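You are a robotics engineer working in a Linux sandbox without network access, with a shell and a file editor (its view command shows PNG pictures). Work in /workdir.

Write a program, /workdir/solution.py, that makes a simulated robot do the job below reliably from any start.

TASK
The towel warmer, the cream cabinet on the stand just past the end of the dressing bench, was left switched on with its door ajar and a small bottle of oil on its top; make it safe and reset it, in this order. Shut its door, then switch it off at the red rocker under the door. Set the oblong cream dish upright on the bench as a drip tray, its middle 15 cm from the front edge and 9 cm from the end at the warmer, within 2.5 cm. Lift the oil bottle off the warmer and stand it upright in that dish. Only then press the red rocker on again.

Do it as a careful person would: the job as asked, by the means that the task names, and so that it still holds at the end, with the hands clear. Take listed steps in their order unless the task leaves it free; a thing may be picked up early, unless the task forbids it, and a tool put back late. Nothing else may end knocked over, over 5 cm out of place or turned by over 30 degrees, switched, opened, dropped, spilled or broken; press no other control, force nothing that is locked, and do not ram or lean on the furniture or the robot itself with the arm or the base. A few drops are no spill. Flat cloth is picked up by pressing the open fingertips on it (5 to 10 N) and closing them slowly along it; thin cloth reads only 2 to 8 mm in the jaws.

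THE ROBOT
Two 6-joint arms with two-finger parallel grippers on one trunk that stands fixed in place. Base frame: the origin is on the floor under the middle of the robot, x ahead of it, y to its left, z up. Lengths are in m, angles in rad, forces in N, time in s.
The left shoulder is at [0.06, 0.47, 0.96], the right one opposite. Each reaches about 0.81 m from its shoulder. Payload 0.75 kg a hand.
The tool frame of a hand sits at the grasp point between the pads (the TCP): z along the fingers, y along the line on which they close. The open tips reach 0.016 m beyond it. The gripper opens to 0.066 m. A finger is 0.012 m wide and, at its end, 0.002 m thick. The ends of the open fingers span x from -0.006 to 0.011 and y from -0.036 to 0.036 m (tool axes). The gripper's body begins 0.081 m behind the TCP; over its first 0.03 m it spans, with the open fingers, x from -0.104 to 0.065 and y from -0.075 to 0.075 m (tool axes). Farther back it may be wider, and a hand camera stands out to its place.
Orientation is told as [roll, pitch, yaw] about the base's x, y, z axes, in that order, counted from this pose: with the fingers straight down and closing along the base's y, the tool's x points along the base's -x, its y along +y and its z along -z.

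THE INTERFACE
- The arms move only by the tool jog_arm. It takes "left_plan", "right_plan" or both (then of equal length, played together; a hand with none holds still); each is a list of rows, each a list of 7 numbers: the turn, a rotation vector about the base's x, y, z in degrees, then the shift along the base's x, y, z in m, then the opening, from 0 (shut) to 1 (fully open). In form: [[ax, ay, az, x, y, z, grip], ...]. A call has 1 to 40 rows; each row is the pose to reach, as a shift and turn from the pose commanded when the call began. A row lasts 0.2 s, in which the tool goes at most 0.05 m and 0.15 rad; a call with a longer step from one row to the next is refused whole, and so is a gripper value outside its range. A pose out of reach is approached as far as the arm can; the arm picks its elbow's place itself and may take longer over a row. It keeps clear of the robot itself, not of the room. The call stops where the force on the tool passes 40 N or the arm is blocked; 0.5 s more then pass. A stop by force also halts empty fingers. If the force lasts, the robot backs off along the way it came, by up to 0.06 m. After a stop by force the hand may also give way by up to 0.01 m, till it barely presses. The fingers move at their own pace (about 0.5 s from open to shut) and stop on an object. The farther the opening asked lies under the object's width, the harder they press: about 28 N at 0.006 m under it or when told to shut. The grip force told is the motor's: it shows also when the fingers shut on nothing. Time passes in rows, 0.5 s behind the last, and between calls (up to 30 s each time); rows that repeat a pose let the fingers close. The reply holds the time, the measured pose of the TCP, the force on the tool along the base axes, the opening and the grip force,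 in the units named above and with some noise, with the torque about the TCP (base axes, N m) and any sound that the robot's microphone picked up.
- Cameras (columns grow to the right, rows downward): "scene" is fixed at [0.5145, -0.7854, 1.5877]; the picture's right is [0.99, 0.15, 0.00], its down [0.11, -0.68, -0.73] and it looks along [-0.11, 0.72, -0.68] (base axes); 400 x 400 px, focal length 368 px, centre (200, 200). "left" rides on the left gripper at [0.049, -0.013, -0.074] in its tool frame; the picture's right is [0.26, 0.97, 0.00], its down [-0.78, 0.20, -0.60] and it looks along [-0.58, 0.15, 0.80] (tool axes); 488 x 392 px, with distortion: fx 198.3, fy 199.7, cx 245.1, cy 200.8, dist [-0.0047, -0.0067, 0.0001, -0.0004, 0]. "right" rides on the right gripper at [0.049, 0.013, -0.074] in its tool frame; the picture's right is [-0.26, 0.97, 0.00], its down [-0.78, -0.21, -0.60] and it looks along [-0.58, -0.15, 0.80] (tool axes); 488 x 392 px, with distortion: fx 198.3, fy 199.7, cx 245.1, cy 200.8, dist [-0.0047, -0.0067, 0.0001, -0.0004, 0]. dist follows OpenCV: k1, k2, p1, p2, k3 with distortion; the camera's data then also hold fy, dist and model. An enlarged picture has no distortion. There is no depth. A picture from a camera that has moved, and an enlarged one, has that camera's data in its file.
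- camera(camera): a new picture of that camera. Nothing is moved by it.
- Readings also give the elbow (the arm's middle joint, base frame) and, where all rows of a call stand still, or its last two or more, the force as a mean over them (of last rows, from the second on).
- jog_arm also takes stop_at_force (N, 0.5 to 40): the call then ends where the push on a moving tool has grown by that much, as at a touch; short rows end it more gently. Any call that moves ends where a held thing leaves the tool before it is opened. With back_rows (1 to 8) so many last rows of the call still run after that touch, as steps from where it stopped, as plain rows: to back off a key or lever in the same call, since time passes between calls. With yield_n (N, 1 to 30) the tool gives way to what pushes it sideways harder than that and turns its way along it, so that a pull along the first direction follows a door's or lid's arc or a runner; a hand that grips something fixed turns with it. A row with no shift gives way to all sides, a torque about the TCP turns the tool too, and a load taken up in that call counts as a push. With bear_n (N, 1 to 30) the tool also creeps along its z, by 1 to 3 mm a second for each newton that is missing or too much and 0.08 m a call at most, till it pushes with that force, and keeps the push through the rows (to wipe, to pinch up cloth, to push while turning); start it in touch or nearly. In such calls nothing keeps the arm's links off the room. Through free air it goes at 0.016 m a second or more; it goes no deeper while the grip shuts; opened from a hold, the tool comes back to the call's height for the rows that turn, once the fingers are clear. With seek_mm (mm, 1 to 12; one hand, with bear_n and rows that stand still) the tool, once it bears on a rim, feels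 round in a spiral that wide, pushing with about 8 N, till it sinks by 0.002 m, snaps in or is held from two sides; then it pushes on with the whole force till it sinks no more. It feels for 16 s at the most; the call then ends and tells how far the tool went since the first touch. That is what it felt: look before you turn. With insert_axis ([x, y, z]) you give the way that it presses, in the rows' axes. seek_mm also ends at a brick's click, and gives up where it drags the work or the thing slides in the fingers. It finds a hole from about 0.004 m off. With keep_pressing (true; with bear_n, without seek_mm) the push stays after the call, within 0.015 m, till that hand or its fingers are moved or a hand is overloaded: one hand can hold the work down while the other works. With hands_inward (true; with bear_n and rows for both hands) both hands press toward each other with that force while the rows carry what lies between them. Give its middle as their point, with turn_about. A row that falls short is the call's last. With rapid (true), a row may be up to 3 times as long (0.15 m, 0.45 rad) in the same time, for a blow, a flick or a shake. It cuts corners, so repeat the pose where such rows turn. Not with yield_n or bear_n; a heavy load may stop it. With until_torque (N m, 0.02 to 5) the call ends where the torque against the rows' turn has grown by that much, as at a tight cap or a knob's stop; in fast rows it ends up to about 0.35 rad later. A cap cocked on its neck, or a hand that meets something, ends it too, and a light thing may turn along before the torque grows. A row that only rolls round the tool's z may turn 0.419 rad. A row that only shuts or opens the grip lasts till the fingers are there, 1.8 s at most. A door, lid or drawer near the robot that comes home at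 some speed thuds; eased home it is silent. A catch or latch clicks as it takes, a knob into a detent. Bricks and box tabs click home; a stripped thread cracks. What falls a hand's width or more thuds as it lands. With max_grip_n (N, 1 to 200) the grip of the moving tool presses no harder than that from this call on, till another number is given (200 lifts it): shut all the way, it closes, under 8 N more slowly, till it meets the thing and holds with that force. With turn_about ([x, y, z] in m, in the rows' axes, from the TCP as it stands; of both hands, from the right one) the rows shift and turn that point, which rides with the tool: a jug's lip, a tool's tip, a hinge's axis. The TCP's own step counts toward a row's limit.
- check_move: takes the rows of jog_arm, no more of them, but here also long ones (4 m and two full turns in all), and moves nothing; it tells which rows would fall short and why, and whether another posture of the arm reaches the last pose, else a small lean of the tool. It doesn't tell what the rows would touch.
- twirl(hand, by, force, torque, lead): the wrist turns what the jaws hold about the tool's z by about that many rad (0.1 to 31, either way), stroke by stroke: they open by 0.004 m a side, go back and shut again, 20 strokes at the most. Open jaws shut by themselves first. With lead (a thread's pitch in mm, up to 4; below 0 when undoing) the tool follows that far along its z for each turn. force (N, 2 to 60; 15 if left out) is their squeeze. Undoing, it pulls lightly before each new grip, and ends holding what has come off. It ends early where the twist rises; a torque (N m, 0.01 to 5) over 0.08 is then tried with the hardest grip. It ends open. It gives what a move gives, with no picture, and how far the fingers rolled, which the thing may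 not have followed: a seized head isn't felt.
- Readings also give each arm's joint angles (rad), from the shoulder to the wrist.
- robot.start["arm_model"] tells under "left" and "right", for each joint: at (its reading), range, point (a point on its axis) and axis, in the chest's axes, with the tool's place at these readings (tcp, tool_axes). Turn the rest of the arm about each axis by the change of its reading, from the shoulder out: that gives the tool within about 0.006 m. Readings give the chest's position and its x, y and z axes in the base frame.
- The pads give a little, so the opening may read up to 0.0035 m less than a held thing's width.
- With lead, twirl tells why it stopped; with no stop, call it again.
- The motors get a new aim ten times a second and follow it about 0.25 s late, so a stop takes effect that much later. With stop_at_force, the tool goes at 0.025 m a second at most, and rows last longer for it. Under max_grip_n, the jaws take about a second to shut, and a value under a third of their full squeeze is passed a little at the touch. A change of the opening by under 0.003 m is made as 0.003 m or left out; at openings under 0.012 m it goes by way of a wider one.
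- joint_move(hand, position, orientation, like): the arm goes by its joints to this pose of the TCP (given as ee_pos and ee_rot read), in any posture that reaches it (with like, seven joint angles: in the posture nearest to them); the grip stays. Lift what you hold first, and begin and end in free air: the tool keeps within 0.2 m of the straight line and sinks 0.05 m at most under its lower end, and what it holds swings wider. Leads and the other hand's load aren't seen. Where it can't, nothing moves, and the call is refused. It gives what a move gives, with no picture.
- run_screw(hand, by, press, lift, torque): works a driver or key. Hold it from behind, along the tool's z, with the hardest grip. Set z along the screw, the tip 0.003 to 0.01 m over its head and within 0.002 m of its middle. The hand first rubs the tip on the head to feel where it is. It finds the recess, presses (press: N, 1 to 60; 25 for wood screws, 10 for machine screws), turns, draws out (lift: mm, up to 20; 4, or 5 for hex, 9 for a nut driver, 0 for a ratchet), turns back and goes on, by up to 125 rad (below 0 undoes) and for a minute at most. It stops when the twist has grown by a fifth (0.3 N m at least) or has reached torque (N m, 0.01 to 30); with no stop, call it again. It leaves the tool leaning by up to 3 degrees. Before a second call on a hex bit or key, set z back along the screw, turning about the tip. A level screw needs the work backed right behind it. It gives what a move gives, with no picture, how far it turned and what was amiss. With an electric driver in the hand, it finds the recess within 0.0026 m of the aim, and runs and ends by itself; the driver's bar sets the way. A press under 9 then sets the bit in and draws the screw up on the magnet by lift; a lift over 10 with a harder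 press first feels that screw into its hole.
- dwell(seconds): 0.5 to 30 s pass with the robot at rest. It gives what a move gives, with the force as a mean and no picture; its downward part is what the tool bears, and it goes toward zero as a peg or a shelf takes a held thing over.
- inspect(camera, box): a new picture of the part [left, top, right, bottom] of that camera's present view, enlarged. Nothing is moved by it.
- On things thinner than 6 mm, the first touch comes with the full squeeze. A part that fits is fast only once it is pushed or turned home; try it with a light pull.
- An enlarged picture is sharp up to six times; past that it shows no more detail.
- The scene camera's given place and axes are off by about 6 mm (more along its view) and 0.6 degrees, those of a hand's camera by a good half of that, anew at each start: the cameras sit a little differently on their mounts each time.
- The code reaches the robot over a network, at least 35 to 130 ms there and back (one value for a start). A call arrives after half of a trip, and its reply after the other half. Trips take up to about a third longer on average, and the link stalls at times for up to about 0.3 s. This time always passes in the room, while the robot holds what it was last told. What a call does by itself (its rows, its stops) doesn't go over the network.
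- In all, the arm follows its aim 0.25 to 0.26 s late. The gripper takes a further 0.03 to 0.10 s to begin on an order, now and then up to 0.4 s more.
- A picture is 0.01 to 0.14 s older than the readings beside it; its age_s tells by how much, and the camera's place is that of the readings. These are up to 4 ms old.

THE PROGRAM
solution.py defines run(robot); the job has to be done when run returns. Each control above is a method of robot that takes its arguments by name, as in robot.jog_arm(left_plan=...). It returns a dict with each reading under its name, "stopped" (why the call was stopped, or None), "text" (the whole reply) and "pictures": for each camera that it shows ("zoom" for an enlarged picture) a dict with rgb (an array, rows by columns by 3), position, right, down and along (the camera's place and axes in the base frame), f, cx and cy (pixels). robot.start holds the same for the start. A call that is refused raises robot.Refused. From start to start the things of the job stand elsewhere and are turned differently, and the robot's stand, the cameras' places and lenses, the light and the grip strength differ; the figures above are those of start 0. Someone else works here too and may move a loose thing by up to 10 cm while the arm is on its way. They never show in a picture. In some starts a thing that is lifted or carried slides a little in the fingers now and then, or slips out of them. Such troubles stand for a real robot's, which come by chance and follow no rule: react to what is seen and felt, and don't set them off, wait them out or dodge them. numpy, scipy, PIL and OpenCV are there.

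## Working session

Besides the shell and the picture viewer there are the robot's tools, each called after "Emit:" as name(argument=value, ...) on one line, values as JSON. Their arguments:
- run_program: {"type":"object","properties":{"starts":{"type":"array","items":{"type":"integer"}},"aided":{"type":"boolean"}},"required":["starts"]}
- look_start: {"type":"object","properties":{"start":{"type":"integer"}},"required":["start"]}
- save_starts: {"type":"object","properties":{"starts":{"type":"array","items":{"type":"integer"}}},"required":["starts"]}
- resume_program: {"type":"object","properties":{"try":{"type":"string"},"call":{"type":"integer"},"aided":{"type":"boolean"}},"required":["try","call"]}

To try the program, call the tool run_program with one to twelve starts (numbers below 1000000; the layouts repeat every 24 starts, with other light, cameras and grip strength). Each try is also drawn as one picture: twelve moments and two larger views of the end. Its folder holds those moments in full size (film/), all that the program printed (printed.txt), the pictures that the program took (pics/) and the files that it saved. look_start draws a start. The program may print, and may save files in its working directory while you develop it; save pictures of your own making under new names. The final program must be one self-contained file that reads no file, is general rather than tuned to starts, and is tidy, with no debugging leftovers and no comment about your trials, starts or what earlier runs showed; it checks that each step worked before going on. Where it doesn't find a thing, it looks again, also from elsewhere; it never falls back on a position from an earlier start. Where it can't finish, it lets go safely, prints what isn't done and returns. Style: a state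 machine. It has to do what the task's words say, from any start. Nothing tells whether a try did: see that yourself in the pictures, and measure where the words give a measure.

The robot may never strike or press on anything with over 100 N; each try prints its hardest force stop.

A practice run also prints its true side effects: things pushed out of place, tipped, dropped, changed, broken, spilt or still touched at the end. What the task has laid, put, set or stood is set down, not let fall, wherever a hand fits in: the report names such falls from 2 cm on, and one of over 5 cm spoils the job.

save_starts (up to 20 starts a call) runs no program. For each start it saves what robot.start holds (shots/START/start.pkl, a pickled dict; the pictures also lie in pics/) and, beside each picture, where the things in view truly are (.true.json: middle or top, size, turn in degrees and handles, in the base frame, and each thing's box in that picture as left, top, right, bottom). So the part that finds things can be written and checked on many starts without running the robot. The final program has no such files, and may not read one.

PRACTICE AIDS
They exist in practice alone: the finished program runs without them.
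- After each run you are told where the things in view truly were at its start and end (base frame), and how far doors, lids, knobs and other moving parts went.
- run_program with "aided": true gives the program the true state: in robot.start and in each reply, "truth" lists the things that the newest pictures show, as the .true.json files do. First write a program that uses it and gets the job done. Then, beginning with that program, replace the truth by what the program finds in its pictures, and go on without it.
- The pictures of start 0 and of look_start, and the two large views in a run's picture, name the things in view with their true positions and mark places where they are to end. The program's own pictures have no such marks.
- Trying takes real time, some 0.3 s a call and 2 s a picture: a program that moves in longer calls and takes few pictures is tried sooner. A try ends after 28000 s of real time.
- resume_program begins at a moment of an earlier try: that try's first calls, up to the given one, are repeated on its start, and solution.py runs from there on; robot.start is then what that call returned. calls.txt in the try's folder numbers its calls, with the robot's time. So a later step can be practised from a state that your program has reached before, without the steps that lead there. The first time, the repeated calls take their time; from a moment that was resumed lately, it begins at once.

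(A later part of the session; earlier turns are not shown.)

View /workdir/v/a.png

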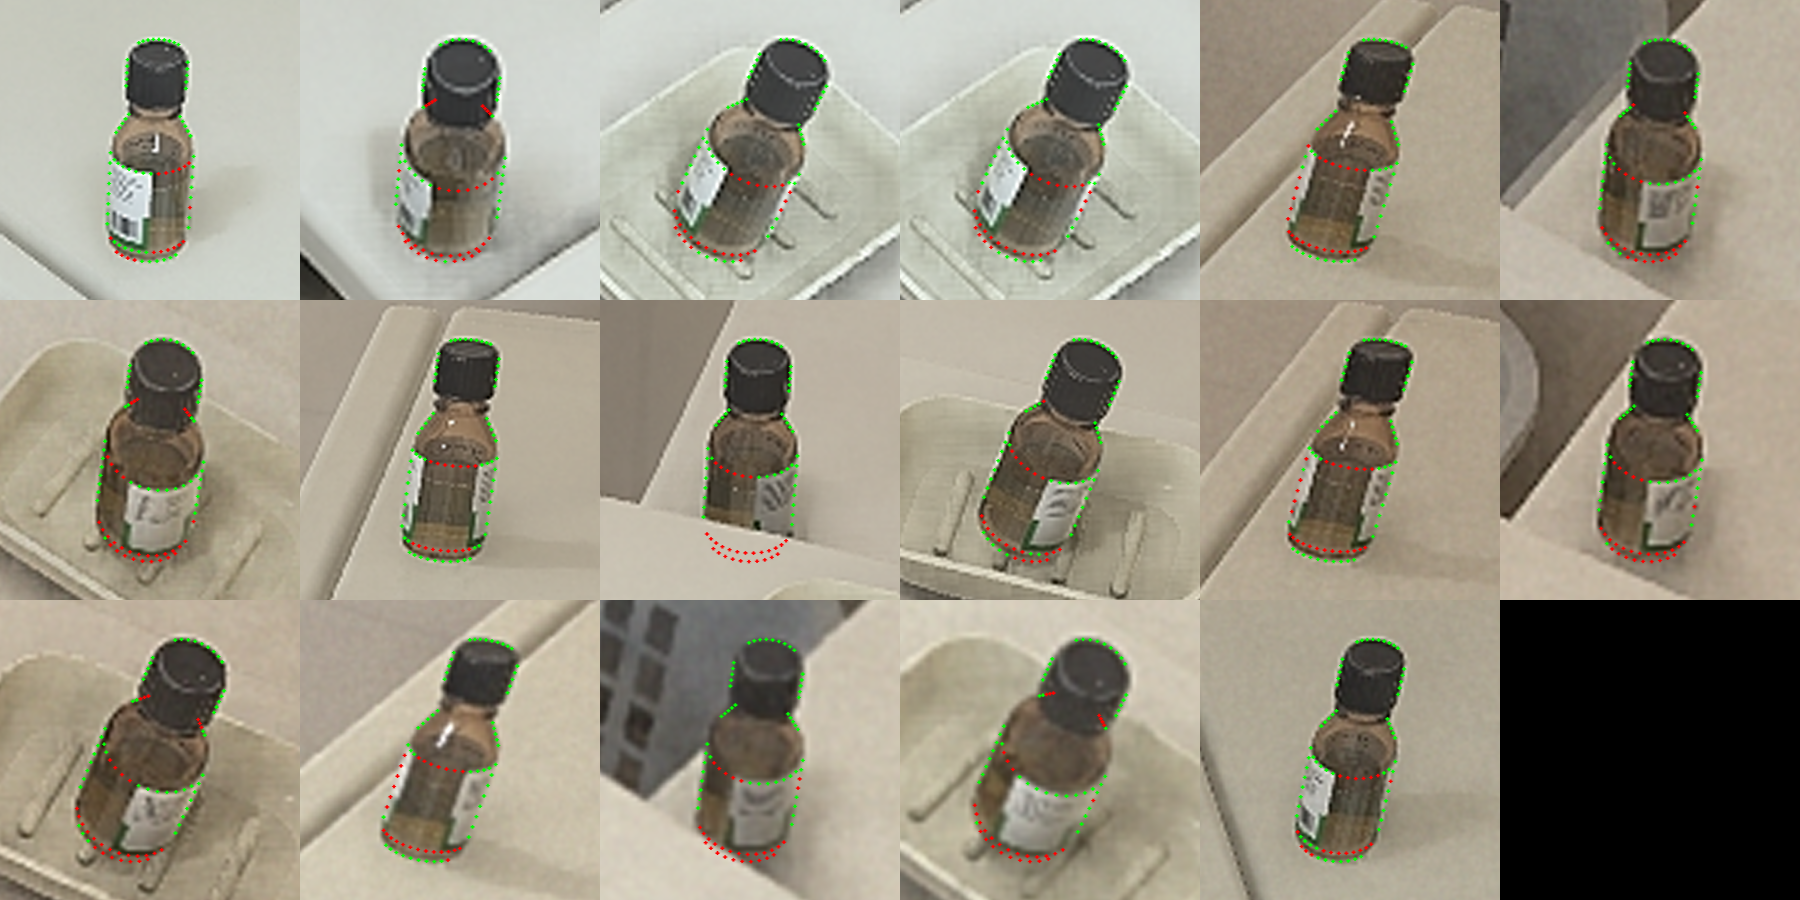

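```bash
cd /workdir && ls && wc -l src/*.py && cat mkd.sh mk.sh && cat src/a_head.py src/b_vision.py
```

```text
an1.py
an2.py
an3.py
an4.pkl
an4.py
an5.py
an6.py
an7.py
an8.py
ba.pkl
ba.py
ba2.py
ba3.py
ba4.py
dev.py
mk.sh
mkd.sh
mont.py
pics
rock.pkl
runs
shots
solution.py
src
src_v1
src_v2
start0
t_b.py
t_cal.py
t_find.py
t_q1.py
t_q2.py
t_q3.py
t_q4.py
t_q5.py
t_q6.py
t_q7.py
t_q8.py
t_q9.py
t_r1.py
t_r2.py
t_r3.py
t_r4.py
t_r5.py
t_r6.py
t_r7.py
t_room.py
util.py
v
views.pkl
   52 src/a_head.py
  218 src/b_vision.py
  177 src/c_loose.py
   85 src/c_things.py
  303 src/d_arm.py
  200 src/d_errand.py
  310 src/e_job.py
  211 src/old_vision.py
   57 src/x_arm.py
   38 src/x_exp.py
   40 src/x_run.py
   72 src/z_log.py
 1763 total
cd /workdir; ./mk.sh a_head b_vision c_things c_loose d_arm d_errand e_job z_log
#!/bin/bash
cd /workdir/src; cat $(for n in "$@"; do echo $n.py; done) > ../solution.py
"""Make a towel warmer safe and reset it.

A state machine shuts the door, switches the warmer off, sets the dish at its place on the
bench, stands the oil bottle in the dish and switches the warmer on again. The fixed camera
finds the furniture and checks every step; the hand cameras guide the last centimetres.
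"""
import collections
import copy
import itertools

import cv2
import numpy as np
from scipy.spatial.transform import Rotation

EX, EY, UP = np.eye(3)


class Trouble(Exception):
    """A step cannot be done."""


def unit(v):
    v = np.asarray(v, float)
    return v / np.linalg.norm(v, axis=-1, keepdims=True)


def cross(a, b):
    return a[..., [1, 2, 0]] * b[..., [2, 0, 1]] - a[..., [2, 0, 1]] * b[..., [1, 2, 0]]


def turn(rotvec):
    return Rotation.from_rotvec(rotvec).as_matrix()


def rotvec(matrix):
    return Rotation.from_matrix(matrix).as_rotvec()


def spin(angle):
    c, s = np.cos(angle), np.sin(angle)
    return np.array([[c, -s, 0.0], [s, c, 0.0], [0.0, 0.0, 1.0]])


def place(pose, local):
    """Base-frame points of points given in the level frame pose = (x, y, yaw)."""
    return np.asarray(local, float) @ spin(pose[2]).T + [pose[0], pose[1], 0.0]


def unplace(pose, points):
    return (np.asarray(points, float) - [pose[0], pose[1], 0.0]) @ spin(pose[2])


# ------------------------------------------------------------------ pictures and edge fitting

# How a picture's tones (brightness, greenness, yellowness) change from inside an outline to outside.
ANY, DARK, AMBER = np.array([[0.0, 0.0, 0.0], [1.0, 0.0, 0.0], [0.0, 1.0, 0.0]])
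CREAM, RED = np.array([[0.0, -0.6, -0.8], [0.45, 0.89, 0.0]])


class View:
    """A picture with its camera's geometry."""

    def __init__(self, picture):
        self.rgb = np.asarray(picture["rgb"])
        self.pos = np.array(picture["position"], float)
        u, _, vt = np.linalg.svd(np.array([picture[k] for k in ("right", "down", "along")], float).T)
        self.axes = u @ vt
        self.focal = np.array([picture["f"], picture.get("fy", picture["f"])], float)
        self.centre = np.array([picture["cx"], picture["cy"]], float) - 0.5
        self.radial = np.array(picture.get("dist", (0.0, 0.0)), float)[:2]
        r, g, b = cv2.split(cv2.GaussianBlur(np.log(self.rgb.astype(np.float32) + 25.0), (0, 0), 0.8))
        tints = cv2.GaussianBlur(cv2.merge([g - r, (r + g) / 2 - b]), (0, 0), 1.0)
        self.tones = np.dstack([(r + 2 * g + b) / 4, 1.5 * tints])
        self.masked = np.zeros(self.rgb.shape[:2], np.uint8)

    def posed(self, pos, axes):
        other = copy.copy(self)
        other.pos, other.axes = np.asarray(pos, float), axes
        return other

    def nudged(self, change):
        """The view with its camera shifted by change[:3] and turned by change[3:], in its own axes."""
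        return self.posed(self.pos + self.axes @ change[:3], self.axes @ turn(change[3:]))

    def _bend(self, xy):
        r2 = np.minimum((xy ** 2).sum(-1, keepdims=True), 4.0)
        return 1 + r2 * (self.radial[0] + r2 * self.radial[1])

    def project(self, points):
        local = (np.asarray(points, float) - self.pos) @ self.axes
        xy = local[..., :2] / np.maximum(local[..., 2:], 1e-3)
        return xy * self._bend(xy) * self.focal + self.centre

    def rays(self, pixels):
        bent = (np.asarray(pixels, float) - self.centre) / self.focal
        xy = bent / self._bend(bent / self._bend(bent))
        return unit(np.concatenate([xy, np.ones_like(xy[..., :1])], -1) @ self.axes.T)

    def on_plane(self, pixels, point, normal):
        rays = self.rays(pixels)
        return self.pos + rays * (np.dot(point - self.pos, normal) / (rays @ normal))[..., None]

    def scale(self, point):
        """Pixels per metre at a point."""
        return self.focal[0] / max(np.dot(point - self.pos, self.axes[:, 2]), 0.02)

    def sample(self, pixels, image):
        flat = np.ascontiguousarray(pixels.reshape(len(pixels), -1, 2), np.float32)
        out = cv2.remap(image, flat, None, cv2.INTER_LINEAR, borderMode=cv2.BORDER_REPLICATE)
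        return out.reshape(pixels.shape[:-1] + image.shape[2:])

    def shows(self, pixels):
        height, width = self.rgb.shape[:2]
        inside = ((pixels >= 3) & (pixels <= [width - 4, height - 4])).all(-1)
        return inside & (self.sample(pixels, self.masked) == 0)

    def hide(self, points):
        """Leaves out what lies behind the hull of these points."""
        hull = cv2.convexHull(np.rint(np.clip(self.project(points), -1e4, 1e4)).astype(np.int32))
        patch = cv2.fillConvexPoly(np.zeros_like(self.masked), hull, 1)
        self.masked = self.masked | cv2.dilate(patch, np.ones((7, 7), np.uint8))

    def normals(self, points, tangents):
        """Pixels of edge points, and the picture's unit normals to the right of their tangents."""
        pixels = self.project(points)
        along = self.project(points + 1e-3 * tangents) - pixels + 1e-9
        return pixels, unit(np.stack([-along[..., 1], along[..., 0]], -1))


class Wire:
    """Points on a thing's edges as one view sees them, in named parts."""

    def __init__(self, view):
        self.view = view
        self.points, self.tangents, self.tones = np.empty((3, 0, 3))
        self.usable, self.parts = np.empty(0, bool), np.empty(0, str)

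    def add(self, part, points, tangents, outward, tone=ANY, usable=True):
        """Adds points, their tangents turned so that in the picture the outside lies to their right."""
        count = len(points)
        tangents = tangents * np.sign((cross(points - self.view.pos, tangents) * outward).sum(1, keepdims=True))
        self.points = np.concatenate([self.points, points])
        self.tangents = np.concatenate([self.tangents, tangents])
        self.tones = np.concatenate([self.tones, np.broadcast_to(tone, (count, 3))])
        self.usable = np.concatenate([self.usable, np.broadcast_to(usable, count)])
        self.parts = np.concatenate([self.parts, np.full(count, part)])
        return self


def contrast(change, tones):
    """How strongly changes of tone agree with the expected ones."""
    return np.where(tones.any(-1), np.maximum((change * tones).sum(-1), 0.0), np.linalg.norm(change, axis=-1))


def find_edges(view, pixels, normals, tones, reach):
    """Offset along each normal to the best edge within reach, and that edge's contrast."""
    steps = np.arange(-np.ceil(reach) - 1, np.ceil(reach) + 1.1, 0.5)
    sides = np.stack([normals[:, 1], -normals[:, 0]], -1)
    grid = (pixels[:, None, None] + steps[None, :, None, None] * normals[:, None, None]
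            + np.array([-2.0, 0.0, 2.0])[None, None, :, None] * sides[:, None, None])
    profile = view.sample(grid, view.tones).mean(2)
    strength, steps = contrast(profile[:, 2:] - profile[:, :-2], tones[:, None]), steps[1:-1]
    inner = strength[:, 1:-1]
    peak = (inner >= strength[:, :-2]) & (inner > strength[:, 2:])
    merit = peak * np.sqrt(inner) * np.exp(-0.5 * (steps[1:-1] / reach) ** 2)
    best, rows = merit.argmax(1) + 1, np.arange(len(pixels))
    before, top, after = (strength[rows, best + k] for k in (-1, 0, 1))
    offset = steps[best] + 0.25 * np.clip((before - after) / (before - 2 * top + after - 1e-9), -1, 1)
    return offset, top * (merit.max(1) > 0)


class Fit:
    """Moves a wire model onto a picture's edges.

    model(values) gives a Wire; spread is how far the values may lie from prior, reaches are the
    shrinking search distances in pixels, and faint is the least contrast that counts as an edge.
    """

    def __init__(self, model, start, spread, reaches, faint, prior=None):
        values, spread = np.array(start, float), np.array(spread, float)
        prior = values.copy() if prior is None else np.array(prior, float)
        for reach in reaches:
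            wire = model(values)
            pixels, normals = wire.view.normals(wire.points, wire.tangents)
            offset, strength = find_edges(wire.view, pixels, normals, wire.tones, reach)
            self.seen = wire.usable & wire.view.shows(pixels)
            trust = self.seen * np.clip(strength / faint - 0.5, 0.0, 1.0)
            moved = [model(values + nudge) for nudge in np.diag(spread * 1e-3)]
            slopes = 1e3 * np.array([((w.view.project(w.points) - pixels) * normals).sum(1) for w in moved]).T
            step, miss = np.zeros(len(values)), offset
            for width in np.maximum(np.array([1.0, 0.5, 0.3, 0.2, 0.2]) * reach, 0.6):
                weighted = slopes.T * (0.25 * trust / (1 + (miss / width) ** 2) ** 2)
                step = np.linalg.solve(weighted @ slopes + np.eye(len(values)),
                                       weighted @ offset + (prior - values) / spread)
                miss = offset - slopes @ step
            values = values + step * spread
        self.values, self.wire = values, wire
        self.hits = (trust > 0.5) & (np.abs(miss) < 1.5)

    def support(self, *parts):
        """The share of the parts' points in view that found an edge; little in view counts against it."""
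        chosen = np.isin(self.wire.parts, parts) if parts else np.ones(len(self.hits), bool)
        return self.hits[chosen].sum() / max(self.seen[chosen].sum(), 0.5 * self.wire.usable[chosen].sum(), 1)


def search(model, middle, span, step, angles, full, keep=4):
    """The poses (x, y, angle) on a grid at which model(pose) lies best on edges, none close to another.

    An edge counts fully from the contrast full on.
    """
    wire = model((*middle, angles[0]))
    view = wire.view
    gap = np.clip(0.7 * step * view.scale(wire.points.mean(0)), 1.5, 8.0)
    tones = cv2.GaussianBlur(view.tones, (0, 0), 0.5 * gap)
    block = step * (np.mgrid[:8, :8].reshape(2, -1).T - 3.5)
    shifts = np.pad(block, ((0, 0), (0, 1)))[:, None]
    counts = 1 + (2 * np.broadcast_to(span, 2) / (8 * step)).astype(int)
    poses, scores = [], []
    for cell, angle in itertools.product(np.ndindex(*counts), angles):
        centre = middle + 8 * step * (cell - (counts - 1) / 2)
        wire = model((*centre, angle))
        if not wire.usable.any():
            continue
        pixels, normals = view.normals(wire.points[wire.usable] + shifts, wire.tangents[wire.usable])
        across, along = (view.sample(pixels + gap * way, tones) - view.sample(pixels - gap * way, tones)
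                         for way in (normals, normals[..., ::-1] * [1, -1]))
        expected = wire.tones[wire.usable]
        edge = contrast(across, expected) - contrast(along, expected) - contrast(-along, expected) * expected.any(-1)
        shown = view.shows(pixels)
        scores.append((np.clip(edge / full, -0.5, 1.0) * shown).sum(1) / (shown.sum(1) + 0.3 * shown.shape[1]))
        poses.append(np.pad(centre + block, ((0, 0), (0, 1)), constant_values=angle))
    poses, scores, best = np.concatenate(poses), np.concatenate(scores), []
    for _ in range(keep):
        best.append(poses[scores.argmax()])
        scores[np.linalg.norm(poses[:, :2] - best[-1][:2], axis=1) < 2.5 * step] = -np.inf
    return best


class Box:
    """A box with rounded edges between two corners, in the level frame pose."""

    def __init__(self, low, high, radius, pose=(0.0, 0.0, 0.0)):
        self.low, self.high, self.radius, self.pose = np.array(low), np.array(high), radius, pose

    def hides(self, eye, points):
        eye = unplace(self.pose, eye)
        way = unplace(self.pose, points) - eye + 1e-12
        ends = np.array([(self.low - eye) / way, (self.high - eye) / way])
        enter, leave = ends.min(0).max(1), ends.max(0).min(1)
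        return (enter < leave) & (enter < 1) & (leave > 0)

    def draw(self, wire, part, edges, count, blockers=(), tone=ANY):
        """Adds edges, each named by its two faces as in '-x+z'; with a tone only outlines are usable."""
        eye = unplace(self.pose, wire.view.pos)
        for faces in edges.split():
            first, second = ((1 if faces[k] == "+" else -1) * np.eye(3)["xyz".index(faces[k + 1])] for k in (0, 2))
            outward, tangent = first + second, cross(first, second)
            share = (outward + 1) / 2 + np.outer(np.linspace(-0.45, 0.45, count), np.abs(tangent))
            corner = self.low + share * (self.high - self.low)
            facing = [np.dot(eye - corner[0], normal) > 0 for normal in (first, second)]
            grazing = unit(cross(tangent, eye - corner[0]))
            bulge = unit(outward) if all(facing) else grazing * np.sign(grazing @ outward)
            points = place(self.pose, corner + self.radius * (bulge - outward))
            usable = np.full(count, any(facing) and not (all(facing) and tone.any()))
            for other in blockers:
                usable &= ~other.hides(wire.view.pos, points)
            wire.add(part, points, spin(self.pose[2]) @ tangent, spin(self.pose[2]) @ outward, tone, usable)
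        return wire
```

```bash
cd /workdir && cat src/c_things.py src/c_loose.py
```

```text
# ------------------------------------------------------------------ the furniture

WARMER_TOP, BENCH_TOP, STAND_TOP = 1.14, 0.85, 0.8
TRUNK = Box((-0.2373, -0.5985, 0.7762), (0.1783, 0.5985, 0.8384), 0.0)
CAMERA_DOUBT = [0.005, 0.005, 0.008, 0.0105, 0.0105, 0.0105]
FAINT = 0.012


def cabinet(warmer):
    """The warmer's frame has its origin under the door's hinge and its x into the cabinet."""
    return Box((0.03, -0.4094, 0.858), (0.307, 0.0, WARMER_TOP), 0.004, warmer)


def door_leaf(pose):
    return Box((0.002, -0.4146, 0.868), (0.031, 0.003, 1.138), 0.003, pose)


def draw_trunk(wire):
    return TRUNK.draw(wire, "trunk", "+x+z +x-z -x+z +y+z", 45, tone=DARK)


def draw_cabinet(wire, warmer, blockers=()):
    plinth = Box((0.021, -0.416, 0.817), (0.3, 0.0, 0.856), 0.003, warmer)
    cabinet(warmer).draw(wire, "cabinet", "-x+z +x+z +y+z -y+z -x-y +x-y", 20, blockers)
    return plinth.draw(wire, "cabinet", "-y-z", 15, blockers)


def draw_door(wire, pose, warmer):
    return door_leaf(pose).draw(wire, "door", "-x+z +x+z -x-y +x-y +x-z -x-z", 20, [cabinet(warmer)])


def draw_bench(wire, corner):
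    """The bench's frame has its origin under the corner of its front edge and its end at the warmer."""
    top = Box((0.0, -0.4, BENCH_TOP - 0.04), (0.3, 0.0, BENCH_TOP), 0.002, corner)
    return top.draw(top.draw(wire, "front", "-x+z", 30), "end", "+y+z", 30)


class Room:
    """The warmer, its door and the bench as the fixed camera shows them, and that camera's error."""

    def __init__(self, view):
        self.nudge = Fit(lambda nudge: draw_trunk(Wire(view.nudged(nudge))), np.zeros(6), CAMERA_DOUBT,
                         (24, 16, 10, 6, 4, 3), FAINT).values
        level = view.nudged(self.nudge)
        warmer = self._best(lambda pose: draw_cabinet(Wire(level), pose), (0.55, 0.5), (0.25, 0.3), 0.012,
                            np.radians(np.arange(-24, 25, 6)))
        corner = self._best(lambda pose: draw_bench(Wire(level), pose), place(warmer, (-0.11, -0.58, 0))[:2], 0.04,
                            0.006, warmer[2] + np.radians([-2, 0, 2]))
        door = self._door_guess(level, warmer)

        def model(values):
            nudge, warmer, door, corner = self._split(values)
            leaf = warmer - [0, 0, door]
            wire = draw_cabinet(draw_trunk(Wire(view.nudged(nudge))), warmer, [door_leaf(leaf)])
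            return draw_bench(draw_door(wire, leaf, warmer), corner)

        start = np.array([*self.nudge, *warmer, door, *corner[:2], corner[2] - warmer[2]])
        self.fit = Fit(model, start, CAMERA_DOUBT + [0.05] * 6 + [0.002], (10, 7, 5, 4, 3, 3), FAINT,
                       start * ([0] * 6 + [1] * 6 + [0]))
        self.nudge, self.warmer, self.door, self.corner = self._split(self.fit.values)
        self.found = min(self.fit.support(part) for part in ("cabinet", "door", "front", "end")) > 0.45

    @staticmethod
    def _split(values):
        return values[:6], values[6:9], values[9], values[10:] + [0, 0, values[8]]

    @staticmethod
    def _best(model, middle, span, step, yaws):
        fits = [Fit(model, pose, [0.02, 0.02, 0.05], (10, 6, 4), FAINT)
                for pose in search(model, np.array(middle), span, step, yaws, 0.04)]
        return max(fits, key=Fit.support).values

    @staticmethod
    def _door_guess(view, warmer):
        angles = np.radians(np.arange(0, 110, 1.0))
        pose = search(lambda pose: draw_door(Wire(view), pose, warmer), warmer[:2], 0, 0.004, warmer[2] - angles, 0.04, 1)
        return warmer[2] - pose[0][2]

    def door_angle(self, view):
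        """How far the door stands open in a later picture, or None if it does not show."""
        fit = Fit(lambda angle: draw_door(Wire(view), self.warmer - [0, 0, angle[0]], self.warmer),
                  [self._door_guess(view, self.warmer)], [0.05], (6, 4, 3), FAINT)
        return fit.values[0] if fit.support() > 0.35 else None


# ------------------------------------------------------------------ the dish, the bottle and the rocker

DISH_HALF, DISH_HEIGHT, DISH_FLOOR = np.array([0.0625, 0.045, 0.0]), 0.024, 0.008
CAP_MIDDLE, ROCKER_HALF = 0.074, np.array([0.0066, 0.0104])


class Seen:
    """A thing found in a picture: the middle of its foot, its axes, and how well its edges showed."""

    def __init__(self, fit, pos, axes, *parts):
        self.fit, self.pos, self.axes, self.support = fit, pos, axes, fit.support(*parts)
        self.yaw = np.arctan2(axes[1, 0], axes[0, 0])
        self.tilt = np.arccos(np.clip(axes[2, 2], -1, 1))


def reaches_for(view, point, metres):
    return [np.clip(view.scale(np.asarray(point)) * reach, 2.5, 24) for reach in metres]


def dish_outline():
    """Points round the dish's rim, and their outward normals."""
    angle = np.r_[np.zeros(3), np.linspace(0.2, 1.37, 4), np.full(5, np.pi / 2)]
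    share = np.ones((12, 3))
    share[:3, 1], share[7:, 0] = [0.17, 0.5, 0.83], [0.9, 0.7, 0.5, 0.3, 0.1]
    normals = np.c_[np.cos(angle), np.sin(angle), 0 * angle]
    points = share * (DISH_HALF - [0.0256, 0.0256, 0]) + 0.0256 * normals + (DISH_HEIGHT - 0.0005) * UP
    mirrors = np.array([[[x, y, 1]] for x in (-1, 1) for y in (-1, 1)])
    return (points * mirrors).reshape(-1, 3), (normals * mirrors).reshape(-1, 3)


def dish_ribs():
    """Points round the four ribs on the dish's floor, and their outward normals."""
    outline = [(0.0026 * side, y, side, 0) for side in (-1, 1) for y in (-0.015, -0.005, 0.005, 0.015)]
    outline += [(0.0, 0.0211 * side, 0, side) for side in (-1, 1)]
    ribs = np.array([(0.0209 * (k - 1.5) + x, y, DISH_FLOOR, nx, ny, 0) for k in range(4) for x, y, nx, ny in outline])
    return ribs[:, :3], ribs[:, 3:]


DISH_RIM, DISH_RIBS = dish_outline(), dish_ribs()


def dish_wire(view, pos, axes, rough=False):
    wire = Wire(view)

    def add(part, points, normals, tone, usable=True):
        wire.add(part, points @ axes.T + pos, cross(UP, normals) @ axes.T, normals @ axes.T, tone, usable)

    (rim, outward), (ribs, aside) = DISH_RIM, DISH_RIBS
    add("rim", rim, outward, CREAM if rough else unit(CREAM - DARK))
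    if not rough:
        add("rim", rim - 0.0027 * outward, outward, DARK)
        eye = (view.pos - pos) @ axes
        at_rim = ribs + (eye - ribs) * (DISH_HEIGHT - DISH_FLOOR) / max(eye[2] - DISH_FLOOR, 1e-3)
        add("ribs", ribs, aside, -DARK, (np.abs(at_rim[:, :2]) < DISH_HALF[:2] - 0.005).all(1))
    return wire


def fit_dish(view, pos, axes, spread, metres=(0.008, 0.006, 0.004, 0.003, 0.002, 0.002)):
    fit = Fit(lambda v: dish_wire(view, v[:3], turn(v[3:]) @ axes), [*pos, 0, 0, 0], spread,
              reaches_for(view, pos, metres), 0.01)
    return Seen(fit, fit.values[:3], turn(fit.values[3:]) @ axes)


def find_dish(view, middle, span):
    """The dish standing on the bench within span of middle, or None."""
    def rough(pose):
        return dish_wire(view, np.array([*pose[:2], BENCH_TOP]), spin(pose[2]), True)

    found = []
    for pose in search(rough, middle[:2], span, 0.008, np.radians(np.arange(-90, 90, 15)), 0.03, 6):
        for x, y, yaw in search(rough, pose[:2], 0, 0.002, pose[2] + np.radians([-8, -4, 0, 4, 8]), 0.03, 2):
            found.append(fit_dish(view, np.array([x, y, BENCH_TOP]), spin(yaw), [0.01, 0.01, 0.004, 0.01, 0.01, 0.1]))
    found = [seen for seen in found if seen.support > 0.6 and seen.fit.support("ribs") > 0.4 and is_smooth(view, seen)]
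    return max(found, key=lambda seen: seen.support, default=None)


def is_smooth(view, dish):
    """Whether the dish's wall is plain, unlike wicker or towelling."""
    rim, outward = DISH_RIM
    wall = view.project((rim - 0.011 * outward) @ dish.axes.T + dish.pos)
    steps = [view.sample(wall + shift, view.tones) - view.sample(wall - shift, view.tones) for shift in np.eye(2)]
    return np.median(np.hypot(*steps)[:, 0]) < 0.04


def bottle_wire(view, foot, axis):
    """The bottle's outline, and the edges of its label, which does not go all the way round."""
    wire, sight = Wire(view), view.pos - foot
    height = sight @ axis
    far = max(np.linalg.norm(sight - height * axis), 1e-6)
    near = (sight - height * axis) / far
    side = cross(axis, near)
    for low, high, count, tone in (((0.008, 0.0162), (0.04, 0.0162), 8, ANY),
                                   ((0.046, 0.0152), (0.055, 0.0104), 5, AMBER),
                                   ((0.069, 0.0114), (0.08, 0.0114), 5, DARK)):
        level, radius = np.linspace(low, high, count).T[..., None]
        slope = (high[1] - low[1]) / (high[0] - low[0])
        cos = np.clip((radius + (height - level) * slope) / far, -0.99, 0.99)
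        for hand in (-1, 1):
            out = cos * near + hand * np.sqrt(1 - cos ** 2) * side
            wire.add("outline", foot + level * axis + radius * out, unit(axis + slope * out), out, tone)
    for part, level, radius, way, facing, span, tone in (
            ("outline", 0.083, 0.0105, 1, np.sign(0.083 - height), 0.8, DARK),
            ("foot", 0.001, 0.015, -1, 1, 0.9, AMBER),
            ("label", 0.006, 0.0162, -1, 1, 1.1, -0.3 * AMBER),
            ("label", 0.0413, 0.0162, 1, 1, 1.1, -0.3 * AMBER - 0.1 * DARK)):
        angle = np.linspace(-span, span, int(12 * span))[:, None]
        out = facing * np.cos(angle) * near + np.sin(angle) * side
        wire.add(part, foot + level * axis + radius * out, cross(axis, out), way * axis, tone)
    return wire


def fit_bottle(view, foot, axes, spread, metres=(0.008, 0.005, 0.003, 0.002, 0.002)):
    """Fits the place of the bottle's cap and its lean about that."""
    def pose(values):
        leaning = axes @ turn([values[3], values[4], 0.0])
        return values[:3] - CAP_MIDDLE * leaning[:, 2], leaning

    def model(values):
        foot, leaning = pose(values)
        return bottle_wire(view, foot, leaning[:, 2])

    fit = Fit(model, [*(foot + CAP_MIDDLE * axes[:, 2]), 0, 0], spread, reaches_for(view, foot, metres), 0.02)
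    return Seen(fit, *pose(fit.values), "outline")


def find_bottle(view, foot, span):
    """The bottle standing, if aslant, at the height of foot within span of it, or None."""
    def upright(pose):
        return bottle_wire(view, np.array([*pose[:2], foot[2]]), UP)

    found = []
    for pose in search(upright, foot[:2], span, 0.004, [0.0], 0.25, 8):
        seen = fit_bottle(view, np.array([*pose[:2], foot[2]]), np.eye(3), [0.015, 0.015, 0.006, 0.05, 0.05])
        if has_dark_cap(view, seen):
            cap = seen.pos + CAP_MIDDLE * seen.axes[:, 2]
            found += [seen] + [fit_bottle(view, cap - CAP_MIDDLE * axes[:, 2], axes, [0.008, 0.008, 0.005, 0.05, 0.05])
                               for axes in turn(np.outer([-0.18, 0.18], EY))]
    found = [seen for seen in found if seen.support > 0.7 and has_dark_cap(view, seen)]
    return max(found, key=lambda seen: seen.support - 0.3 * seen.tilt, default=None)


def has_dark_cap(view, bottle):
    """Whether the cap is dark and the shoulder under it amber."""
    cap, shoulder = (np.median(view.sample(view.project(bottle.pos + np.outer(levels, bottle.axes[:, 2])), view.tones), 0)
                     for levels in (np.linspace(0.071, 0.079, 5), np.linspace(0.049, 0.055, 5)))
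    return cap[0] < np.percentile(view.tones[..., 0], 85) - 0.45 and (cap - shoulder) @ [0, 0.6, -0.8] > 0.08


def find_rocker(view, guess, inward):
    """Where the red rocker shows on the warmer's front near guess, or None."""
    scale, red = view.scale(guess), view.tones @ np.float32([0.0, -1.0, 0.3])
    _, _, stats, middles = cv2.connectedComponentsWithStats((red - np.median(red) > 0.5).astype(np.uint8))
    found = [(area, view.on_plane(middle, guess, inward)) for area, middle in zip(stats[1:, cv2.CC_STAT_AREA], middles[1:])
             if 0.4 < area / (4 * ROCKER_HALF.prod() * scale ** 2) < 2.5]
    found = [(area, point) for area, point in found if np.linalg.norm(point - guess) < 0.06]
    return max(found, key=lambda blob: blob[0])[1] if found else None


def fit_rocker(view, face, yaw):
    """The middle of the rocker's face in an enlarged picture, its distance told by its height; or None."""
    def model(middle):
        (side, up), z = ROCKER_HALF, middle[2]
        key = Box((0.0, -side, z - up), (0.0047, side, z + up), 0.0, (*middle[:2], yaw))
        return key.draw(Wire(view), "rocker", "-x-y +x-y -x+y +x+y -x+z +x+z -x-z +x-z", 12, tone=RED)

    fit = Fit(model, face, [0.02] * 3, (40, 28, 18, 10, 6, 4, 3), 0.05)
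    return fit.values if fit.support() > 0.45 else None


def lamp_lit(view, lamp):
    """Whether the lamp beside the rocker glows; None where it is out of sight."""
    around = view.project(lamp) + view.scale(lamp) * 0.0005 * (np.mgrid[:25, :25].reshape(2, -1).T - 12)
    if view.shows(around).mean() < 0.85:
        return None
    colours = view.sample(around, view.rgb).astype(float)
    return bool((colours - np.median(colours, 0)).sum(1).max() > 90)
```

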